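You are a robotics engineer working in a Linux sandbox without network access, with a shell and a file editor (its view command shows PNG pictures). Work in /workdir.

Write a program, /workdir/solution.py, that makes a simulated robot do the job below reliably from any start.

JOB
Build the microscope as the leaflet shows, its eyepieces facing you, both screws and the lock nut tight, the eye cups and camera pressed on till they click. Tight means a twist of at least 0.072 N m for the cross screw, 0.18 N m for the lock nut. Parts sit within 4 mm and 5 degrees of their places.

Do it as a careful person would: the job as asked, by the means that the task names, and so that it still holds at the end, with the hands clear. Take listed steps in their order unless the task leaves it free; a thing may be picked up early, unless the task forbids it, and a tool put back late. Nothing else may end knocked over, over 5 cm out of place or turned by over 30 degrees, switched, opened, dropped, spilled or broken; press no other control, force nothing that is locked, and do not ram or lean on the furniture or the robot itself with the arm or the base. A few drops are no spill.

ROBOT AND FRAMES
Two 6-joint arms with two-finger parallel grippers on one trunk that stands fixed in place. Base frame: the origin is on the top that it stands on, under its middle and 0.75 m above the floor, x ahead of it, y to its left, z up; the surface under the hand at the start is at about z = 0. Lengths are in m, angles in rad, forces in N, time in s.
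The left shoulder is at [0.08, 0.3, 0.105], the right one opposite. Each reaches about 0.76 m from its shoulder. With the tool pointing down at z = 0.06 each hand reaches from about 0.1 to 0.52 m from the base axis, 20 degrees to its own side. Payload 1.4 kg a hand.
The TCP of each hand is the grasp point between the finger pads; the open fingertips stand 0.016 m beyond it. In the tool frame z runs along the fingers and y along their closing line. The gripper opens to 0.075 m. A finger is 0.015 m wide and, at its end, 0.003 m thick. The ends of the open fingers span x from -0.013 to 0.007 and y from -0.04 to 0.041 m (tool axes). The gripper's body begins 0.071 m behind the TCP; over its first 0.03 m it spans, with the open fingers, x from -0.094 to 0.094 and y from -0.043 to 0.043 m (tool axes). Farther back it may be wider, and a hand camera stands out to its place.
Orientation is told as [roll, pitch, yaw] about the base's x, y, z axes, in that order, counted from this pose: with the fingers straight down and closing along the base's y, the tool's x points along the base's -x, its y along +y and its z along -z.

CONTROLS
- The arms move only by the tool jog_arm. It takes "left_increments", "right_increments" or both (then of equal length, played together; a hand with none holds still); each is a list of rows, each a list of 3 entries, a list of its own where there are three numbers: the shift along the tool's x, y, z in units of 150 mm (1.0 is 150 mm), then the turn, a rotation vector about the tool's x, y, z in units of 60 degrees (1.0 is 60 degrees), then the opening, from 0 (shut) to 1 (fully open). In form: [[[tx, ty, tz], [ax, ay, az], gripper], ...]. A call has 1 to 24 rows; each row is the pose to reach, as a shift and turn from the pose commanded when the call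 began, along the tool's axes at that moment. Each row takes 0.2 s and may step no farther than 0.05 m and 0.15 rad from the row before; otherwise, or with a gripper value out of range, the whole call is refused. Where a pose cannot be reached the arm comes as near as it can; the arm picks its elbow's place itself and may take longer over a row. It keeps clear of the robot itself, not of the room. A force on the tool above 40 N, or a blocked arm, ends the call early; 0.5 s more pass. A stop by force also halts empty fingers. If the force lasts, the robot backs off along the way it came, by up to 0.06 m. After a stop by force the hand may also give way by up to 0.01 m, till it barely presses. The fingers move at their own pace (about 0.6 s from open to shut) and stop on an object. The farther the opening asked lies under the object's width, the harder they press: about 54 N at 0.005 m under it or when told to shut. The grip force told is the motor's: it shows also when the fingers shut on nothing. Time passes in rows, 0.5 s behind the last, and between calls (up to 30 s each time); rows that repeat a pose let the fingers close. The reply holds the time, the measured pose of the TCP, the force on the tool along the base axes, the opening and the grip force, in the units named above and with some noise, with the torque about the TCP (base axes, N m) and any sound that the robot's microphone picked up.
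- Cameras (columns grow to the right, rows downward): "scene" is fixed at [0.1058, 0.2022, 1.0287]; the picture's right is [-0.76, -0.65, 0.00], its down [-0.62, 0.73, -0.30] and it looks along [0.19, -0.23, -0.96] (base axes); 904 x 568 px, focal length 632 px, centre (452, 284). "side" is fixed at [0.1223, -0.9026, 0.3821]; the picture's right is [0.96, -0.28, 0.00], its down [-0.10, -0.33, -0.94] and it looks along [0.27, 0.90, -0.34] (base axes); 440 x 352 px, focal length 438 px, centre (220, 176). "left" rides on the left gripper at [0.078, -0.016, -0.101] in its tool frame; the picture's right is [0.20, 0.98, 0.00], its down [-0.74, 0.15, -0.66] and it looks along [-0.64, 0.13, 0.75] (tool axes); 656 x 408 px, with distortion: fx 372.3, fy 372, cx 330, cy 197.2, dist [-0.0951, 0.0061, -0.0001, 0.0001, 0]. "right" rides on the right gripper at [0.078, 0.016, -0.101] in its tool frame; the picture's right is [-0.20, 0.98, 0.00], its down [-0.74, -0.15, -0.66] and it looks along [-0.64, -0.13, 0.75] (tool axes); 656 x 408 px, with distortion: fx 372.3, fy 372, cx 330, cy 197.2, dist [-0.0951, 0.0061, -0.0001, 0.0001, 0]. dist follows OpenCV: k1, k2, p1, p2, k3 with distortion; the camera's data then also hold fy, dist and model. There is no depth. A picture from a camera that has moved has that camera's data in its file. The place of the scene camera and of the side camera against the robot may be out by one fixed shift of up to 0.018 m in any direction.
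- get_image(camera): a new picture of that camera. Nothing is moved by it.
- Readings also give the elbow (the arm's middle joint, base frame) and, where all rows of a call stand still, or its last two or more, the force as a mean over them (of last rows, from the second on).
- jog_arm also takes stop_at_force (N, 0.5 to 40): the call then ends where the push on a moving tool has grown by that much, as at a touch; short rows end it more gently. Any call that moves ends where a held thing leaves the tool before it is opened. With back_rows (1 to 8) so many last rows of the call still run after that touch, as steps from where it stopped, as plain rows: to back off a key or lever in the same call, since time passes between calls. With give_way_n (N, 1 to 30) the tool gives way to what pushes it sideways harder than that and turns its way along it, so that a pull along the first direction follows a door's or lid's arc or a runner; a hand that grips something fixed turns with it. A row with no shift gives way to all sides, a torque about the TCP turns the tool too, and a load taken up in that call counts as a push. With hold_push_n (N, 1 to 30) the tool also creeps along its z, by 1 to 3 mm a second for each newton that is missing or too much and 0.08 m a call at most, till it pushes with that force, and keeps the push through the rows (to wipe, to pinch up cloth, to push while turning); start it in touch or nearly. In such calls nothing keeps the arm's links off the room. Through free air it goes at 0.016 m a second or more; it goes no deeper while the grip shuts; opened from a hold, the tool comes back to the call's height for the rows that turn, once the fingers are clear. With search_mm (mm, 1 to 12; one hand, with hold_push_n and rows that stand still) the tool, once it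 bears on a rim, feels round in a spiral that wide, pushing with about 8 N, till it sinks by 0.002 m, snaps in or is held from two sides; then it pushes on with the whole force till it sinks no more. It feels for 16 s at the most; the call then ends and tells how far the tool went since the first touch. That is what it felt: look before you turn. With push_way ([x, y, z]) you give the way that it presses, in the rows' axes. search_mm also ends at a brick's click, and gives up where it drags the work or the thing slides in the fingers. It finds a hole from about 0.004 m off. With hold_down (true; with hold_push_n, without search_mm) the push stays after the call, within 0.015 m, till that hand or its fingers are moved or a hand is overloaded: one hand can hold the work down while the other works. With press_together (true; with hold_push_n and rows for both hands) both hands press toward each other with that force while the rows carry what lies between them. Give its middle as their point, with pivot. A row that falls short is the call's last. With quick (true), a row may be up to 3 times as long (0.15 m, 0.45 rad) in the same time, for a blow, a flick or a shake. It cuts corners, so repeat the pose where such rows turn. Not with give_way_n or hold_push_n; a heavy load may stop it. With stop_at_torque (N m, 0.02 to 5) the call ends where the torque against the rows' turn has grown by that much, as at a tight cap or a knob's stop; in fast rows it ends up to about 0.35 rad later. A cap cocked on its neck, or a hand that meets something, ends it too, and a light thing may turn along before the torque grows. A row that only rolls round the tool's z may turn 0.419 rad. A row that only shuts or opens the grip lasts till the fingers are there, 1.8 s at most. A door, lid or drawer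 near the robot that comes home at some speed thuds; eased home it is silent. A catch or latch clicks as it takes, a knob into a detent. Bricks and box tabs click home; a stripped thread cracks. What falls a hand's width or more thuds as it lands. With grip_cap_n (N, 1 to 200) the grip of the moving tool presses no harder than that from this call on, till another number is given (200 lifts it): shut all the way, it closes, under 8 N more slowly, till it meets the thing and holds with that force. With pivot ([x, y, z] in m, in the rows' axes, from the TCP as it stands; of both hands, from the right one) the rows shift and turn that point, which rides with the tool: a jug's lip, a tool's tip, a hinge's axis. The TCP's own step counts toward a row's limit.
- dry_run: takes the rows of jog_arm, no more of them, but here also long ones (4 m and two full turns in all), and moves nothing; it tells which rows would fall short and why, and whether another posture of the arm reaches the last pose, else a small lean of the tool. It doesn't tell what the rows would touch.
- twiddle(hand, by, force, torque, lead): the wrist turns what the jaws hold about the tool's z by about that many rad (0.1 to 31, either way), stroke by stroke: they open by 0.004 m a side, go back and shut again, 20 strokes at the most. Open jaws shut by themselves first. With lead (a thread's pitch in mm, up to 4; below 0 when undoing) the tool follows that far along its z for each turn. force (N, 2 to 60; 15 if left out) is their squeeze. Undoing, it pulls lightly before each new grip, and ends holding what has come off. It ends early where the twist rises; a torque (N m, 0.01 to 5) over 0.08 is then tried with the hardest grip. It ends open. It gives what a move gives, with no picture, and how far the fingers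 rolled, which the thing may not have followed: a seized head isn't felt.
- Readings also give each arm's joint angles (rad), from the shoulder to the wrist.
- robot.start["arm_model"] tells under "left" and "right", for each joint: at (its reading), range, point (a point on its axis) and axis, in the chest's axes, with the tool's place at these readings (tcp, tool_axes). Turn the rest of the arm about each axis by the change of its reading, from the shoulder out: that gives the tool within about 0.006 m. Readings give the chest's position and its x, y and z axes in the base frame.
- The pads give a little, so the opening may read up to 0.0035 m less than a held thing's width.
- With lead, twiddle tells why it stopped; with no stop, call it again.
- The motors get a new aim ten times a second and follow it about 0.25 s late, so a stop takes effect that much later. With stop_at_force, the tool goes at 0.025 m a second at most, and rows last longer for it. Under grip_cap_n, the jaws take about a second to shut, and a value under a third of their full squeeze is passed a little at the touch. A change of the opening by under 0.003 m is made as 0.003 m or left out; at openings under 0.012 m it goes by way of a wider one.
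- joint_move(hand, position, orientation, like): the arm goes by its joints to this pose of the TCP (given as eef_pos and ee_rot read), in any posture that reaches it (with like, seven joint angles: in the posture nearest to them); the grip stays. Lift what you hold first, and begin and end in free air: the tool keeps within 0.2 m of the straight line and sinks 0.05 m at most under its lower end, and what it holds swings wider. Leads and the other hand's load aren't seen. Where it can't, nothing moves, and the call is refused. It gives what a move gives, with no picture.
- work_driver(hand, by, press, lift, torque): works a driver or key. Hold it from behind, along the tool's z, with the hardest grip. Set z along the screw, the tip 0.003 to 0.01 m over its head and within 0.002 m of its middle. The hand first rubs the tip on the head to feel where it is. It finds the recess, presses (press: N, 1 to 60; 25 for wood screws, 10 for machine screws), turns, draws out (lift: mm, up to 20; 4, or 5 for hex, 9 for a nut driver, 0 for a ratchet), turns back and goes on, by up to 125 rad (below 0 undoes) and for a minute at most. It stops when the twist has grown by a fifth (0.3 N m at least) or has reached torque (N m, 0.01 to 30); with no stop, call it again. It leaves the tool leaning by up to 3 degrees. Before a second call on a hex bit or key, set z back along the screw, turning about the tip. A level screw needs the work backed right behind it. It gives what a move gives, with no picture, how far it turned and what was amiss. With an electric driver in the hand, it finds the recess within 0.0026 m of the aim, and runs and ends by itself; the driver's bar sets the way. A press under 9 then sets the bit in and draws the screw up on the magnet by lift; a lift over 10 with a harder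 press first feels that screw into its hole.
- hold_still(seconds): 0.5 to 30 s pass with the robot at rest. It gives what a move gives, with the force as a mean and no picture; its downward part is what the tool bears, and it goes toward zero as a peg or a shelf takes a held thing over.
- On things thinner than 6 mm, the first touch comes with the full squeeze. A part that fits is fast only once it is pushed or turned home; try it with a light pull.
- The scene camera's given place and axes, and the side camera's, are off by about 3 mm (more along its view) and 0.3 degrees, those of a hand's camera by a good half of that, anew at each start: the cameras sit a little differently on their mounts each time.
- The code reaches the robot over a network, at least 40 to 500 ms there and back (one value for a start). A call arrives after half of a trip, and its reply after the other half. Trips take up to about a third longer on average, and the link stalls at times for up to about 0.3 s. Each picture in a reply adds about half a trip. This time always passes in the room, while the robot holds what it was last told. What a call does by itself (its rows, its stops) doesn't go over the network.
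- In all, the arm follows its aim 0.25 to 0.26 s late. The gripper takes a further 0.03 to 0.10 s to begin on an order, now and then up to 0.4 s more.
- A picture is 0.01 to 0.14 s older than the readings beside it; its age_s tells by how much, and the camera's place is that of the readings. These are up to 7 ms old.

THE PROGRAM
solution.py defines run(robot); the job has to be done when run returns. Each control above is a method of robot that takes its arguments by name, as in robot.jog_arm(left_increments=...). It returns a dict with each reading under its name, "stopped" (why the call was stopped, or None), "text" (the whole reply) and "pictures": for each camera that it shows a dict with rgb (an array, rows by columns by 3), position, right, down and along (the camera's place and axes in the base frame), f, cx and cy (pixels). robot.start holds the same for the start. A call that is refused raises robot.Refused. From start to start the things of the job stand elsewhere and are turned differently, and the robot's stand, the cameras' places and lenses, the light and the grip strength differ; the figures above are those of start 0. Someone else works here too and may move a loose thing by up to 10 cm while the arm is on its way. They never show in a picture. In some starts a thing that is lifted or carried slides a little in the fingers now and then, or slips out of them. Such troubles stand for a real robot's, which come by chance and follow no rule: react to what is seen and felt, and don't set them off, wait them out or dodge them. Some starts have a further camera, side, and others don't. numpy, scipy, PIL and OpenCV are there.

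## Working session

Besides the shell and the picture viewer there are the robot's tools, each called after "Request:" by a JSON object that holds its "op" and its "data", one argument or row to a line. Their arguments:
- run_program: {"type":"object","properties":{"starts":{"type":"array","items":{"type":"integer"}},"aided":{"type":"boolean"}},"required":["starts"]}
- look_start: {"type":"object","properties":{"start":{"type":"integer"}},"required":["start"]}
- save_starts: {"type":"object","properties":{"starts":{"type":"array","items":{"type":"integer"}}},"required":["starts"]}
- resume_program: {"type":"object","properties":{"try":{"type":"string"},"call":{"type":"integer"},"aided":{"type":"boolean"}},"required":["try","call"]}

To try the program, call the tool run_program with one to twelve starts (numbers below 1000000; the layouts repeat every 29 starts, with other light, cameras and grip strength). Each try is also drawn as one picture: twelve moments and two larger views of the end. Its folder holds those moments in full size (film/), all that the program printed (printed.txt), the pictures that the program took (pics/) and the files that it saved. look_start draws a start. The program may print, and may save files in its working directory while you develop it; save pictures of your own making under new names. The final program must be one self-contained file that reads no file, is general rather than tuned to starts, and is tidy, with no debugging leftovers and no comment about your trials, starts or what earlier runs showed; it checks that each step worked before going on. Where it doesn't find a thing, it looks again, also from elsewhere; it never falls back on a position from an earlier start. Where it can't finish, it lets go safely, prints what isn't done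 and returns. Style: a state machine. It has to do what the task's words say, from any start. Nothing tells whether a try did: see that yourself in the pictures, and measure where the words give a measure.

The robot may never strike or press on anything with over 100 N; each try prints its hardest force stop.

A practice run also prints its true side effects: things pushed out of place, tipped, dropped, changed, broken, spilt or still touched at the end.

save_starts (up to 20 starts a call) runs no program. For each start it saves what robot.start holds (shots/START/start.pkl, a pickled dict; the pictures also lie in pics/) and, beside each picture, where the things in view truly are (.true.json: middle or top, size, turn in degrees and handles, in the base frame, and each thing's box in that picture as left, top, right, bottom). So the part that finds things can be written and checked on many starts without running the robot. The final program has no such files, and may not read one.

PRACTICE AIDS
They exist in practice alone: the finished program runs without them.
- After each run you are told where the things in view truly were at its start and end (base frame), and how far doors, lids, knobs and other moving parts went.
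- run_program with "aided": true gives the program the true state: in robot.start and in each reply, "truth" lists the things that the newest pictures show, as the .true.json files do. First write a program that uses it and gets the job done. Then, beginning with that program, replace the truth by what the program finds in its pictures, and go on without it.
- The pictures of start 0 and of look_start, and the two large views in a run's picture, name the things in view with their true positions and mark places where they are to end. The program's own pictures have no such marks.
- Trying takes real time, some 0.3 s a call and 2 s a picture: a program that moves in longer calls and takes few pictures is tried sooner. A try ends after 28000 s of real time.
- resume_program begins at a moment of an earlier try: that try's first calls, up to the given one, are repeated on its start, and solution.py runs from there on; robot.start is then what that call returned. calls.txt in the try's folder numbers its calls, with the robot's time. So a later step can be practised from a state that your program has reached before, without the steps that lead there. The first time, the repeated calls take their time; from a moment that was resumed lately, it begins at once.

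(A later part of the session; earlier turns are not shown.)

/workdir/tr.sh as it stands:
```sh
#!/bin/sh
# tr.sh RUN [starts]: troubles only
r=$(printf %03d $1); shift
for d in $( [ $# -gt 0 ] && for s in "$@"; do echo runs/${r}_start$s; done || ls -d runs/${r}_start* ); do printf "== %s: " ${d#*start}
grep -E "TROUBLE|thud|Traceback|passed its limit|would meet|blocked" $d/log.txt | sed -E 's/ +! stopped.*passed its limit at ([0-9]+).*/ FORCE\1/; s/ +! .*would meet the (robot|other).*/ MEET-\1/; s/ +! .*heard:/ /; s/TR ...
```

Request:
{"op": "run_program", "data": {
  "starts": [65,81,79,83,75,76,71,78,58,60,63,72],
  "aided": true
}}

```text
start 65: the program ran to its end; ended at 1789 s after 969 calls; force stops 22, the hardest at 40 N; side effects: none; picture: runs/078_start65/film.png
truly, at the start (base frame, m): microscope base middle [0.399, -0.287, 0.015], turned -1.0 degrees; stage disc middle [0.187, -0.151, 0.004], turned -175.0 degrees; stage clip middle [0.263, -0.502, 0.009], turned 22.0 degrees; stage clip middle [0.264, -0.57, 0.009], turned 125.0 degrees; upright column middle [0.483, -0.125, 0.089], turned -108.0 degrees; long spacer middle [0.134, -0.029, 0.035], turned 86.0 degrees; ring lamp middle [0.491, 0.08, 0.01], turned -179.0 degrees; short spacer middle [0.625, 0.035, 0.01], turned 115.0 degrees; focus arm middle [0.326, -0.002, 0.025], turned -171.0 degrees; zoom barrel middle [0.483, -0.446, 0.051], turned 100.0 degrees; binocular head middle [0.428, -0.553, 0.031], turned 16.0 degrees; eyepiece middle [0.324, -0.133, 0.022], turned -114.0 degrees; eyepiece middle [0.335, -0.563, 0.022], turned 64.0 degrees; camera tube middle [0.279, -0.443, 0.021], turned 160.0 degrees; cross screw middle [0.217, -0.465, 0.004], turned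 21.0 degrees; cross screw middle [0.426, -0.452, 0.004], turned -70.0 degrees
truly, at the end (base frame, m): microscope base middle [0.385, -0.269, 0.015], turned -4.0 degrees; stage disc middle [0.383, -0.299, 0.022], turned 137.0 degrees; stage clip middle [0.351, -0.279, 0.027], turned -31.0 degrees; stage clip middle [0.418, -0.284, 0.027], turned -156.0 degrees; upright column middle [0.389, -0.209, 0.107], turned -4.0 degrees; long spacer middle [0.134, -0.029, 0.035], turned 86.0 degrees; ring lamp middle [0.491, 0.08, 0.01], turned -179.0 degrees; short spacer middle [0.625, 0.035, 0.01], turned 115.0 degrees; focus arm middle [0.326, -0.002, 0.025], turned -171.0 degrees; zoom barrel middle [0.483, -0.446, 0.051], turned 100.0 degrees; binocular head middle [0.428, -0.553, 0.031], turned 16.0 degrees; eyepiece middle [0.257, -0.121, 0.022], turned -99.0 degrees; eyepiece middle [0.335, -0.563, 0.022], turned 64.0 degrees; camera tube middle [0.279, -0.443, 0.021], turned 160.0 degrees; lock nut middle [0.198, -0.176, 0.009], turned 132.0 degrees; eye cup middle [0.244, -0.525, 0.008], turned 116.0 degrees
Stopped because there is no way to get at the right screw.
Not done: the right screw, the long spacer, the ring lamp, the short spacer, the focus arm, the lock nut, the zoom barrel, the binocular head, the left eyepiece, the right eyepiece, the left eye cup, the right eye cup, the camera tube, the camera.

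start 81: the program ran to its end; ended at 2496 s after 1117 calls; force stops 0; side effects: none; picture: runs/078_start81/film.png
truly, at the start (base frame, m): microscope base middle [0.392, -0.076, 0.015], turned 87.0 degrees; stage disc middle [0.161, -0.093, 0.004], turned 43.0 degrees; stage clip middle [0.417, 0.111, 0.009], turned 86.0 degrees; stage clip middle [0.145, -0.158, 0.009], turned -178.0 degrees; upright column middle [0.589, 0.196, 0.089], turned -180.0 degrees; long spacer middle [0.529, 0.317, 0.035], turned 148.0 degrees; ring lamp middle [0.31, 0.122, 0.01], turned 176.0 degrees; short spacer middle [0.498, 0.149, 0.01], turned -169.0 degrees; focus arm middle [0.302, 0.264, 0.025], turned -87.0 degrees; zoom barrel middle [0.464, -0.221, 0.051], turned -118.0 degrees; binocular head middle [0.579, -0.42, 0.031], turned 89.0 degrees; eyepiece middle [0.431, -0.394, 0.022], turned 89.0 degrees; eyepiece middle [0.285, -0.29, 0.022], turned -64.0 degrees; camera tube middle [0.225, -0.337, 0.021], turned -64.0 degrees; cross screw middle [0.235, 0.032, 0.004], turned -50.0 degrees; cross screw middle [0.241, -0.087, 0.004], turned 159.0 degrees
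truly, at the end (base frame, m): microscope base middle [0.373, -0.13, 0.015], turned -54.0 degrees; stage disc middle [0.348, -0.148, 0.022], turned -68.0 degrees; stage clip middle [0.342, -0.11, 0.027], turned -84.0 degrees; stage clip middle [0.382, -0.165, 0.027], turned 153.0 degrees; upright column middle [0.421, -0.095, 0.107], turned -54.0 degrees; long spacer middle [0.529, 0.317, 0.035], turned 148.0 degrees; ring lamp middle [0.31, 0.122, 0.01], turned 176.0 degrees; short spacer middle [0.498, 0.149, 0.01], turned -169.0 degrees; focus arm middle [0.302, 0.264, 0.025], turned -87.0 degrees; zoom barrel middle [0.112, -0.103, 0.051], turned -73.0 degrees; binocular head middle [0.579, -0.42, 0.031], turned 89.0 degrees; eyepiece middle [0.431, -0.394, 0.022], turned 89.0 degrees; eyepiece middle [0.285, -0.29, 0.022], turned -64.0 degrees; camera tube middle [0.225, -0.337, 0.021], turned -64.0 degrees; cross screw middle [0.235, 0.032, 0.004], turned -50.0 degrees; lock nut middle [0.14, 0.086, 0.009], turned 56.0 degrees
Stopped because no stage clip is found.
Not done: the left clip, the right clip, the right screw, the long spacer, the ring lamp, the short spacer, the focus arm, the lock nut, the zoom barrel, the binocular head, the left eyepiece, the right eyepiece, the left eye cup, the right eye cup, the camera tube, the camera.

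start 79: the program ran to its end; ended at 279 s after 102 calls; force stops 0; side effects: none; picture: runs/078_start79/film.png
truly, at the start (base frame, m): microscope base middle [0.362, -0.39, 0.015], turned -90.0 degrees; stage disc middle [0.213, -0.428, 0.004], turned 92.0 degrees; stage clip middle [0.144, -0.378, 0.009], turned -113.0 degrees; stage clip middle [0.17, -0.154, 0.009], turned 177.0 degrees; upright column middle [0.486, -0.199, 0.089], turned -95.0 degrees; long spacer middle [0.241, -0.179, 0.035], turned 60.0 degrees; ring lamp middle [0.342, -0.207, 0.01], turned -170.0 degrees; short spacer middle [0.483, 0.01, 0.01], turned -48.0 degrees; focus arm middle [0.364, -0.031, 0.025], turned 86.0 degrees; zoom barrel middle [0.486, -0.59, 0.051], turned 98.0 degrees; binocular head middle [0.372, -0.645, 0.031], turned 65.0 degrees; eyepiece middle [0.119, -0.53, 0.022], turned 81.0 degrees; eyepiece middle [0.347, -0.54, 0.022], turned -27.0 degrees; camera tube middle [0.29, -0.515, 0.021], turned -34.0 degrees; cross screw middle [0.157, -0.274, 0.004], turned 154.0 degrees; lock nut middle [0.156, -0.228, 0.009], turned -32.0 degrees
truly, at the end (base frame, m): microscope base middle [0.362, -0.39, 0.015], turned -90.0 degrees; stage disc middle [0.332, -0.39, 0.022], turned 107.0 degrees; stage clip middle [0.144, -0.378, 0.009], turned -113.0 degrees; stage clip middle [0.17, -0.154, 0.009], turned 177.0 degrees; upright column middle [0.486, -0.199, 0.089], turned -95.0 degrees; long spacer middle [0.169, -0.035, 0.035], turned 61.0 degrees; ring lamp middle [0.41, -0.208, 0.01], turned -179.0 degrees; short spacer middle [0.483, 0.01, 0.01], turned -48.0 degrees; focus arm middle [0.364, -0.031, 0.025], turned 86.0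 degrees; zoom barrel middle [0.486, -0.59, 0.051], turned 98.0 degrees; binocular head middle [0.372, -0.645, 0.031], turned 65.0 degrees; eyepiece middle [0.119, -0.53, 0.022], turned 81.0 degrees; eyepiece middle [0.347, -0.54, 0.022], turned -27.0 degrees; camera tube middle [0.29, -0.515, 0.021], turned -34.0 degrees; cross screw middle [0.157, -0.274, 0.004], turned 154.0 degrees; lock nut middle [0.156, -0.228, 0.009], turned -32.0 degrees
Stopped because there is no way to get at the left clip.
Not done: the left clip, the right clip, the column, the left screw, the right screw, the long spacer, the ring lamp, the short spacer, the focus arm, the lock nut, the zoom barrel, the binocular head, the left eyepiece, the right eyepiece, the left eye cup, the right eye cup, the camera tube, the camera.

start 83: the program ran to its end; ended at 3273 s after 1780 calls; force stops 0; side effects: none; picture: runs/078_start83/film.png
truly, at the start (base frame, m): microscope base middle [0.356, -0.069, 0.015], turned -94.0 degrees; stage disc middle [0.116, 0.023, 0.004], turned -109.0 degrees; stage clip middle [0.187, 0.112, 0.009], turned 100.0 degrees; stage clip middle [0.331, -0.286, 0.009], turned 16.0 degrees; upright column middle [0.477, 0.075, 0.089], turned -90.0 degrees; long spacer middle [0.224, 0.191, 0.035], turned 131.0 degrees; ring lamp middle [0.392, 0.11, 0.01], turned 180.0 degrees; short spacer middle [0.546, 0.17, 0.01], turned 99.0 degrees; focus arm middle [0.575, 0.286, 0.025], turned 24.0 degrees; zoom barrel middle [0.463, -0.219, 0.051], turned 167.0 degrees; binocular head middle [0.495, -0.375, 0.031], turned -88.0 degrees; eyepiece middle [0.164, -0.157, 0.022], turned 129.0 degrees; eyepiece middle [0.276, -0.195, 0.022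], turned -177.0 degrees; camera tube middle [0.291, -0.341, 0.021], turned 109.0 degrees; cross screw middle [0.321, 0.089, 0.004], turned 68.0 degrees; cross screw middle [0.149, 0.159, 0.004], turned 155.0 degrees
truly, at the end (base frame, m): microscope base middle [0.357, -0.069, 0.015], turned -95.0 degrees; stage disc middle [0.327, -0.066, 0.022], turned -145.0 degrees; stage clip middle [0.348, -0.034, 0.027], turned -122.0 degrees; upright column middle [0.417, -0.074, 0.107], turned -95.0 degrees; long spacer middle [0.417, -0.074, 0.061], turned 85.0 degrees; ring lamp middle [0.358, -0.069, 0.106], turned -95.0 degrees; short spacer middle [0.417, -0.074, 0.126], turned 85.0 degrees; focus arm middle [0.365, -0.07, 0.161], turned -95.0 degrees; zoom barrel middle [0.328, -0.066, 0.159], turned -168.0 degrees; binocular head middle [0.318, -0.065, 0.231], turned -94.0 degrees; eyepiece middle [0.281, -0.093, 0.253], turned 146.0 degrees; eyepiece middle [0.285, -0.032, 0.253], turned -126.0 degrees; camera tube middle [0.342, -0.067, 0.258], turned -137.0 degrees; lock nut middle [0.417, -0.074, 0.194], turned -130.0 degrees; eye cup middle [0.265, -0.092, 0.268], turned 53.0 degrees; eye cup middle [0.27, -0.031, 0.268], turned 29.0 degrees
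The microscope is built.

start 75: the program ran to its end; ended at 2639 s after 1685 calls; force stops 0; side effects: none; picture: runs/078_start75/film.png
truly, at the start (base frame, m): microscope base middle [0.362, -0.49, 0.015], turned -90.0 degrees; stage disc middle [0.196, -0.291, 0.004], turned 1.0 degrees; stage clip middle [0.2, -0.362, 0.009], turned -134.0 degrees; stage clip middle [0.222, -0.464, 0.009], turned -84.0 degrees; upright column middle [0.475, -0.218, 0.089], turned 0.0 degrees; long spacer middle [0.649, -0.213, 0.035], turned -177.0 degrees; ring lamp middle [0.394, -0.325, 0.01], turned -108.0 degrees; short spacer middle [0.517, -0.131, 0.01], turned -118.0 degrees; focus arm middle [0.359, -0.138, 0.025], turned -99.0 degrees; zoom barrel middle [0.478, -0.63, 0.051], turned -84.0 degrees; binocular head middle [0.466, -0.745, 0.031], turned -90.0 degrees; eyepiece middle [0.387, -0.645, 0.022], turned -65.0 degrees; eyepiece middle [0.086, -0.589, 0.022], turned -127.0 degrees; camera tube middle [0.157, -0.62, 0.021], turned -101.0 degrees; cross screw middle [0.296, -0.599, 0.004], turned 142.0 degrees; cross screw middle [0.497, -0.56, 0.004], turned -43.0 degrees
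truly, at the end (base frame, m): microscope base middle [0.362, -0.49, 0.015], turned -90.0 degrees; stage disc middle [0.332, -0.49, 0.022], turned -13.0 degrees; stage clip middle [0.35, -0.523, 0.027], turned 117.0 degrees; stage clip middle [0.35, -0.456, 0.027], turned -117.0 degrees; upright column middle [0.422, -0.49, 0.107], turned -90.0 degrees; long spacer middle [0.422, -0.49, 0.061], turned 90.0 degrees; ring lamp middle [0.363, -0.491, 0.106], turned -90.0 degrees; focus arm middle [0.37, -0.49, 0.161], turned -90.0 degrees; zoom barrel middle [0.332, -0.49, 0.159], turned -70.0 degrees; binocular head middle [0.322, -0.49, 0.231], turned -90.0 degrees; eyepiece middle [0.288, -0.521, 0.253], turned -85.0 degrees; eyepiece middle [0.287, -0.459, 0.253], turned -84.0 degrees; camera tube middle [0.347, -0.49, 0.258], turned -56.0 degrees; lock nut middle [0.422, -0.49, 0.194], turned 88.0 degrees; eye cup middle [0.272, -0.459, 0.268], turned -105.0 degrees; eye cup middle [0.272, -0.521, 0.268], turned -51.0 degrees
The microscope is built.

start 76: the program ran to its end; ended at 2680 s after 1540 calls; force stops 0; side effects: none; picture: runs/078_start76/film.png
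truly, at the start (base frame, m): microscope base middle [0.404, -0.386, 0.015], turned 0.0 degrees; stage disc middle [0.084, -0.133, 0.004], turned -143.0 degrees; stage clip middle [0.164, -0.38, 0.009], turned -149.0 degrees; stage clip middle [0.144, -0.311, 0.009], turned 146.0 degrees; upright column middle [0.476, -0.051, 0.089], turned 85.0 degrees; long spacer middle [0.568, -0.106, 0.035], turned 41.0 degrees; ring lamp middle [0.383, -0.164, 0.01], turned -178.0 degrees; short spacer middle [0.208, -0.298, 0.01], turned 53.0 degrees; focus arm middle [0.261, -0.094, 0.025], turned 174.0 degrees; zoom barrel middle [0.483, -0.567, 0.051], turned -104.0 degrees; binocular head middle [0.587, -0.69, 0.031], turned 59.0 degrees; eyepiece middle [0.34, -0.542, 0.022], turned 28.0 degrees; eyepiece middle [0.278, -0.565, 0.022], turned -134.0 degrees; camera tube middle [0.475, -0.64, 0.021], turned 98.0 degrees; cross screw middle [0.428, -0.631, 0.004], turned 32.0 degrees; cross screw middle [0.149, -0.47, 0.004], turned 14.0 degrees
truly, at the end (base frame, m): microscope base middle [0.363, -0.392, 0.015], turned -86.0 degrees; stage disc middle [0.333, -0.395, 0.022], turned 28.0 degrees; stage clip middle [0.347, -0.359, 0.027], turned -113.0 degrees; stage clip middle [0.353, -0.426, 0.027], turned 122.0 degrees; upright column middle [0.423, -0.387, 0.107], turned -86.0 degrees; long spacer middle [0.423, -0.387, 0.061], turned 94.0 degrees; ring lamp middle [0.363, -0.391, 0.106], turned -86.0 degrees; short spacer middle [0.423, -0.387, 0.126], turned 94.0 degrees; focus arm middle [0.37, -0.391, 0.161], turned -86.0 degrees; zoom barrel middle [0.333, -0.394, 0.159], turned -87.0 degrees; binocular head middle [0.323, -0.394, 0.231], turned -86.0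 degrees; eyepiece middle [0.291, -0.428, 0.253], turned -56.0 degrees; eyepiece middle [0.286, -0.366, 0.253], turned -105.0 degrees; camera tube middle [0.348, -0.393, 0.258], turned 103.0 degrees; cross screw middle [0.425, -0.419, 0.02], turned -158.0 degrees; cross screw middle [0.42, -0.355, 0.02], turned -32.0 degrees
The microscope is built.

start 71: the program ran to its end; ended at 2231 s after 1382 calls; force stops 0; side effects: none; picture: runs/078_start71/film.png
truly, at the start (base frame, m): microscope base middle [0.358, -0.201, 0.015], turned -93.0 degrees; stage disc middle [0.14, -0.161, 0.004], turned 52.0 degrees; stage clip middle [0.263, 0.142, 0.009], turned 92.0 degrees; stage clip middle [0.218, -0.386, 0.009], turned -160.0 degrees; upright column middle [0.48, -0.001, 0.089], turned -98.0 degrees; long spacer middle [0.325, 0.14, 0.035], turned -141.0 degrees; ring lamp middle [0.385, 0.008, 0.01], turned -176.0 degrees; short spacer middle [0.463, 0.157, 0.01], turned 118.0 degrees; focus arm middle [0.244, -0.042, 0.025], turned 110.0 degrees; zoom barrel middle [0.573, -0.48, 0.051], turned 155.0 degrees; binocular head middle [0.464, -0.44, 0.031], turned -95.0 degrees; eyepiece middle [0.331, -0.342, 0.022], turned 54.0 degrees; eyepiece middle [0.288, -0.456, 0.022], turned -165.0 degrees; camera tube middle [0.218, -0.194, 0.021], turned -62.0 degrees; cross screw middle [0.386, -0.329, 0.004], turned -11.0 degrees; cross screw middle [0.495, -0.168, 0.004], turned 84.0 degrees
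truly, at the end (base frame, m): microscope base middle [0.36, -0.202, 0.015], turned -94.0 degrees; stage disc middle [0.329, -0.2, 0.022], turned 33.0 degrees; stage clip middle [0.345, -0.234, 0.027], turned 113.0 degrees; stage clip middle [0.349, -0.167, 0.027], turned -122.0 degrees; upright column middle [0.42, -0.206, 0.107], turned 86.0 degrees; long spacer middle [0.42, -0.206, 0.061], turned 86.0 degrees; ring lamp middle [0.361, -0.202, 0.106], turned -94.0 degrees; short spacer middle [0.42, -0.206, 0.126], turned 86.0 degrees; focus arm middle [0.368, -0.203, 0.161], turned -94.0 degrees; zoom barrel middle [0.331, -0.2, 0.159], turned 75.0 degrees; binocular head middle [0.32, -0.199, 0.231], turned -94.0 degrees; eyepiece middle [0.284, -0.228, 0.253], turned 99.0 degrees; eyepiece middle [0.288, -0.166, 0.253], turned -92.0 degrees; camera tube middle [0.345, -0.201, 0.258], turned -5.0 degrees; lock nut middle [0.42, -0.206, 0.194], turned -149.0 degrees; eye cup middle [0.268, -0.227, 0.268], turned 51.0 degrees
The microscope is built.

start 78: the program ran to its end; ended at 2597 s after 1505 calls; force stops 0; side effects: none; picture: runs/078_start78/film.png
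truly, at the start (base frame, m): microscope base middle [0.362, -0.49, 0.015], turned -90.0 degrees; stage disc middle [0.224, -0.342, 0.004], turned 130.0 degrees; stage clip middle [0.497, -0.492, 0.009], turned -27.0 degrees; stage clip middle [0.095, -0.5, 0.009], turned 131.0 degrees; upright column middle [0.498, -0.187, 0.089], turned -34.0 degrees; long spacer middle [0.491, -0.297, 0.035], turned 136.0 degrees; ring lamp middle [0.392, -0.29, 0.01], turned 180.0 degrees; short spacer middle [0.363, -0.152, 0.01], turned -120.0 degrees; focus arm middle [0.184, -0.192, 0.025], turned -3.0 degrees; zoom barrel middle [0.334, -0.776, 0.051], turned 1.0 degrees; binocular head middle [0.507, -0.803, 0.031], turned 21.0 degrees; eyepiece middle [0.314, -0.333, 0.022], turned 70.0 degrees; eyepiece middle [0.072, -0.587, 0.022], turned 18.0 degrees; camera tube middle [0.136, -0.642, 0.021], turned -97.0 degrees; cross screw middle [0.246, -0.424, 0.004], turned -70.0 degrees; cross screw middle [0.455, -0.674, 0.004], turned -57.0 degrees
truly, at the end (base frame, m): microscope base middle [0.362, -0.49, 0.015], turned -90.0 degrees; stage disc middle [0.332, -0.49, 0.022], turned 115.0 degrees; stage clip middle [0.349, -0.524, 0.027], turned 118.0 degrees; stage clip middle [0.349, -0.457, 0.027], turned -118.0 degrees; upright column middle [0.422, -0.49, 0.107], turned -90.0 degrees; long spacer middle [0.422, -0.49, 0.061], turned 90.0 degrees; ring lamp middle [0.363, -0.49, 0.106], turned -90.0 degrees; short spacer middle [0.422, -0.49, 0.126], turned 90.0 degrees; focus arm middle [0.37, -0.49, 0.161], turned -90.0 degrees; zoom barrel middle [0.333, -0.491, 0.159], turned 30.0 degrees; binocular head middle [0.323, -0.491, 0.231], turned -89.0 degrees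; eyepiece middle [0.289, -0.522, 0.253], turned 38.0 degrees; eyepiece middle [0.287, -0.461, 0.253], turned 72.0 degrees; camera tube middle [0.348, -0.49, 0.258], turned -51.0 degrees; cross screw middle [0.422, -0.522, 0.02], turned -151.0 degrees; cross screw middle [0.422, -0.458, 0.02], turned 55.0 degrees
The microscope is built.

start 58: the program ran to its end; ended at 2865 s after 1777 calls; force stops 0; side effects: none; picture: runs/078_start58/film.png
truly, at the start (base frame, m): microscope base middle [0.333, -0.063, 0.015], turned -89.0 degrees; stage disc middle [0.175, 0.202, 0.004], turned 153.0 degrees; stage clip middle [0.501, -0.084, 0.009], turned -89.0 degrees; stage clip middle [0.136, 0.104, 0.009], turned 96.0 degrees; upright column middle [0.575, 0.214, 0.089], turned 10.0 degrees; long spacer middle [0.452, 0.286, 0.035], turned -13.0 degrees; ring lamp middle [0.392, 0.11, 0.01], turned 180.0 degrees; short spacer middle [0.544, 0.324, 0.01], turned -137.0 degrees; focus arm middle [0.324, 0.249, 0.025], turned -104.0 degrees; zoom barrel middle [0.485, -0.23, 0.051], turned -99.0 degrees; binocular head middle [0.423, -0.344, 0.031], turned 11.0 degrees; eyepiece middle [0.55, -0.415, 0.022], turned -94.0 degrees; eyepiece middle [0.31, -0.38, 0.022], turned 139.0 degrees; camera tube middle [0.364, -0.206, 0.021], turned -98.0 degrees; cross screw middle [0.206, -0.11, 0.004], turned 32.0 degrees; cross screw middle [0.258, -0.312, 0.004], turned -133.0 degrees
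truly, at the end (base frame, m): microscope base middle [0.333, -0.063, 0.015], turned -89.0 degrees; stage disc middle [0.303, -0.063, 0.022], turned 33.0 degrees; stage clip middle [0.321, -0.097, 0.027], turned 119.0 degrees; stage clip middle [0.32, -0.03, 0.027], turned -116.0 degrees; upright column middle [0.394, -0.062, 0.107], turned 91.0 degrees; long spacer middle [0.394, -0.062, 0.061], turned -89.0 degrees; ring lamp middle [0.334, -0.063, 0.106], turned -89.0 degrees; short spacer middle [0.394, -0.062, 0.126], turned -89.0 degrees; focus arm middle [0.341, -0.063, 0.161], turned -89.0 degrees; zoom barrel middle [0.304, -0.063, 0.159], turned -70.0 degrees; binocular head middle [0.294, -0.064, 0.231], turned -88.0 degrees; eyepiece middle [0.26, -0.096, 0.253], turned -24.0 degrees; eyepiece middle [0.258, -0.034, 0.253], turned -131.0 degrees; camera tube middle [0.319, -0.063, 0.258], turned -66.0 degrees; cross screw middle [0.394, -0.094, 0.02], turned -107.0 degrees; cross screw middle [0.393, -0.03, 0.02], turned 43.0 degrees
The microscope is built.

start 60: the program ran to its end; ended at 3086 s after 1497 calls; force stops 1, the hardest at 40 N; side effects: none; picture: runs/078_start60/film.png
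truly, at the start (base frame, m): microscope base middle [0.368, -0.154, 0.015], turned -90.0 degrees; stage disc middle [0.139, -0.192, 0.004], turned 52.0 degrees; stage clip middle [0.283, -0.38, 0.009], turned 93.0 degrees; stage clip middle [0.242, -0.088, 0.009], turned 93.0 degrees; upright column middle [0.488, 0.021, 0.089], turned -89.0 degrees; long spacer middle [0.51, 0.161, 0.035], turned -71.0 degrees; ring lamp middle [0.401, 0.033, 0.01], turned -178.0 degrees; short spacer middle [0.38, 0.152, 0.01], turned -95.0 degrees; focus arm middle [0.282, 0.158, 0.025], turned 14.0 degrees; zoom barrel middle [0.473, -0.301, 0.051], turned -84.0 degrees; binocular head middle [0.498, -0.427, 0.031], turned -102.0 degrees; eyepiece middle [0.341, -0.317, 0.022], turned 136.0 degrees; eyepiece middle [0.373, -0.395, 0.022], turned -120.0 degrees; camera tube middle [0.24, -0.398, 0.021], turned 77.0 degrees; cross screw middle [0.234, -0.167, 0.004], turned 56.0 degrees; cross screw middle [0.184, -0.072, 0.004], turned 97.0 degrees
truly, at the end (base frame, m): microscope base middle [0.373, -0.154, 0.015], turned -92.0 degrees; stage disc middle [0.343, -0.153, 0.022], turned 48.0 degrees; stage clip middle [0.361, -0.12, 0.027], turned -119.0 degrees; stage clip middle [0.359, -0.187, 0.027], turned 116.0 degrees; upright column middle [0.433, -0.156, 0.107], turned 88.0 degrees; long spacer middle [0.433, -0.156, 0.061], turned -91.0 degrees; ring lamp middle [0.374, -0.154, 0.106], turned -92.0 degrees; short spacer middle [0.433, -0.156, 0.126], turned -92.0 degrees; focus arm middle [0.381, -0.154, 0.161], turned -92.0 degrees; zoom barrel middle [0.344, -0.154, 0.159], turned -177.0 degrees; binocular head middle [0.333, -0.153, 0.231], turned -92.0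 degrees; eyepiece middle [0.297, -0.183, 0.253], turned 77.0 degrees; eyepiece middle [0.3, -0.121, 0.253], turned -58.0 degrees; camera tube middle [0.358, -0.154, 0.258], turned 134.0 degrees; cross screw middle [0.434, -0.124, 0.02], turned 116.0 degrees; lock nut middle [0.433, -0.156, 0.194], turned 116.0 degrees
The microscope is built.

start 63: the program ran to its end; ended at 2587 s after 1540 calls; force stops 1, the hardest at 49 N; side effects: none; picture: runs/078_start63/film.png
truly, at the start (base frame, m): microscope base middle [0.399, -0.387, 0.015], turned -99.0 degrees; stage disc middle [0.128, -0.097, 0.004], turned 169.0 degrees; stage clip middle [0.144, -0.347, 0.009], turned -34.0 degrees; stage clip middle [0.134, -0.258, 0.009], turned 33.0 degrees; upright column middle [0.485, -0.096, 0.089], turned -107.0 degrees; long spacer middle [0.598, 0.021, 0.035], turned -110.0 degrees; ring lamp middle [0.392, -0.19, 0.01], turned 180.0 degrees; short spacer middle [0.567, -0.116, 0.01], turned -110.0 degrees; focus arm middle [0.297, -0.099, 0.025], turned 178.0 degrees; zoom barrel middle [0.238, -0.331, 0.051], turned -64.0 degrees; binocular head middle [0.536, -0.677, 0.031], turned -113.0 degrees; eyepiece middle [0.25, -0.254, 0.022], turned -78.0 degrees; eyepiece middle [0.293, -0.549, 0.022], turned 89.0 degrees; camera tube middle [0.248, -0.604, 0.021], turned 75.0 degrees; cross screw middle [0.482, -0.579, 0.004], turned 90.0 degrees; cross screw middle [0.29, -0.509, 0.004], turned 4.0 degrees
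truly, at the end (base frame, m): microscope base middle [0.399, -0.387, 0.015], turned -99.0 degrees; stage disc middle [0.369, -0.382, 0.022], turned 70.0 degrees; stage clip middle [0.392, -0.352, 0.027], turned -127.0 degrees; stage clip middle [0.382, -0.418, 0.027], turned 109.0 degrees; upright column middle [0.459, -0.396, 0.107], turned -99.0 degrees; long spacer middle [0.459, -0.396, 0.061], turned 81.0 degrees; ring lamp middle [0.4, -0.387, 0.106], turned -99.0 degrees; short spacer middle [0.459, -0.396, 0.126], turned -99.0 degrees; focus arm middle [0.407, -0.388, 0.161], turned -99.0 degrees; zoom barrel middle [0.37, -0.382, 0.159], turned -73.0 degrees; binocular head middle [0.36, -0.381, 0.231], turned -98.0 degrees; eyepiece middle [0.321, -0.407, 0.253], turned -110.0 degrees; eyepiece middle [0.33, -0.346, 0.253], turned 116.0 degrees; camera tube middle [0.385, -0.384, 0.258], turned 128.0 degrees; lock nut middle [0.459, -0.396, 0.194], turned 62.0 degrees; eye cup middle [0.306, -0.405, 0.268], turned -124.0 degrees
The microscope is built.

start 72: the program ran to its end; ended at 2959 s after 1641 calls; force stops 0; side effects: none; picture: runs/078_start72/film.png
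truly, at the start (base frame, m): microscope base middle [0.316, -0.081, 0.015], turned -89.0 degrees; stage disc middle [0.082, 0.15, 0.004], turned -56.0 degrees; stage clip middle [0.122, -0.151, 0.009], turned 87.0 degrees; stage clip middle [0.132, -0.353, 0.009], turned -29.0 degrees; upright column middle [0.431, 0.103, 0.089], turned 73.0 degrees; long spacer middle [0.416, 0.205, 0.035], turned 126.0 degrees; ring lamp middle [0.316, 0.102, 0.01], turned 180.0 degrees; short spacer middle [0.345, 0.257, 0.01], turned 152.0 degrees; focus arm middle [0.206, 0.202, 0.025], turned 14.0 degrees; zoom barrel middle [0.427, -0.225, 0.051], turned -107.0 degrees; binocular head middle [0.505, -0.373, 0.031], turned 28.0 degrees; eyepiece middle [0.182, -0.085, 0.022], turned 2.0 degrees; eyepiece middle [0.388, -0.345, 0.022], turned -117.0 degrees; camera tube middle [0.247, -0.315, 0.021], turned 122.0 degrees; cross screw middle [0.242, 0.03, 0.004], turned 166.0 degrees; cross screw middle [0.171, 0.033, 0.004], turned -92.0 degrees
truly, at the end (base frame, m): microscope base middle [0.317, -0.081, 0.015], turned -89.0 degrees; stage disc middle [0.287, -0.081, 0.022], turned 3.0 degrees; stage clip middle [0.304, -0.048, 0.027], turned -115.0 degrees; stage clip middle [0.305, -0.114, 0.027], turned 118.0 degrees; upright column middle [0.377, -0.08, 0.107], turned 91.0 degrees; long spacer middle [0.377, -0.08, 0.061], turned 91.0 degrees; ring lamp middle [0.318, -0.081, 0.106], turned -89.0 degrees; short spacer middle [0.377, -0.08, 0.126], turned -89.0 degrees; focus arm middle [0.324, -0.081, 0.161], turned -89.0 degrees; zoom barrel middle [0.288, -0.081, 0.159], turned -75.0 degrees; binocular head middle [0.277, -0.082, 0.231], turned -89.0 degrees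; eyepiece middle [0.243, -0.113, 0.253], turned 128.0 degrees; eyepiece middle [0.242, -0.051, 0.253], turned -64.0 degrees; camera tube middle [0.302, -0.082, 0.258], turned -117.0 degrees; cross screw middle [0.376, -0.047, 0.02], turned 118.0 degrees; lock nut middle [0.377, -0.08, 0.194], turned 131.0 degrees
The microscope is built.
```

```bash
cd /workdir; ./tr.sh 78
```

```text
== 58: 178 column does not come down on the table | 222  thud / stopped in row 18 (left hand): the held thing left the tool; the commanded pose is now the measured one | 222 column LOST | 369 column does not go in | 914 long spacer has moved | 928 long spacer does not come down on the table | 

== 60: 544 FORCE40 | 545   missed False [9.42 5.14 -1.43] stopped in row 2 (right hand): the force on the tool passed its limit at 40 N (the readings are from after the stop); the commanded pose is now the measured one | 708 long spacer has moved | 1064 zoom barrel has slid in the fingers | 

== 63: 202 left arm does not reach | 280 column has slid in the fingers | 285 FORCE49 | 286 column does not come down on the table | 551 right arm does not reach | 1327 right arm was stopped on its way | 1348 right eye cup has slid in the fingers | 

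== 65: 422 FORCE40 | 911 there is no way to get at the right screw | 

== 71: 97 eyepiece LOST | 798 ring lamp is not home | 

== 72: 146 camera LOST | 159 camera has moved | 168 MEET-robot | 170 hand does not come to the camera | 400 left screw does not go in | 

== 75: 234 camera LOST | 596 screw has moved | 1462 eye cup has moved | 1509 right eye cup has slid in the fingers | 

== 76: 
== 78: 66 stage disc is not home | 850 short spacer LOST | 1291 right eye cup has slid in the fingers | 

== 79: 83 ring lamp LOST | 94 MEET-robot | 96 hand does not come to the stage clip | 96 there is no way to get at the left clip | 98 MEET-robot | 98 right arm was stopped on its way | 100 MEET-robot | 100 right arm was stopped on its way | 100 there is no way to get at the left clip | 102 MEET-robot | 

== 81: 414 base LOST | 552 stage clip LOST | 798 MEET-robot | 798 right arm was stopped on its way | 799 MEET-robot | 799 right arm was stopped on its way | 800 MEET-robot | 800 right arm was stopped on its way | 806 stage clip LOST | 877 MEET-robot | 877 right arm was stopped on its way | 878 MEET-robot | 878 right arm was stopped on its way | 1115 no stage clip is found | 

== 83: 272 screw has moved | 288 screw LOST | 820 long spacer has moved | 1057 focus arm LOST | 1077 hand does not come to the focus arm | 1160 focus arm LOST | 1773 right arm does not reach | 
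```

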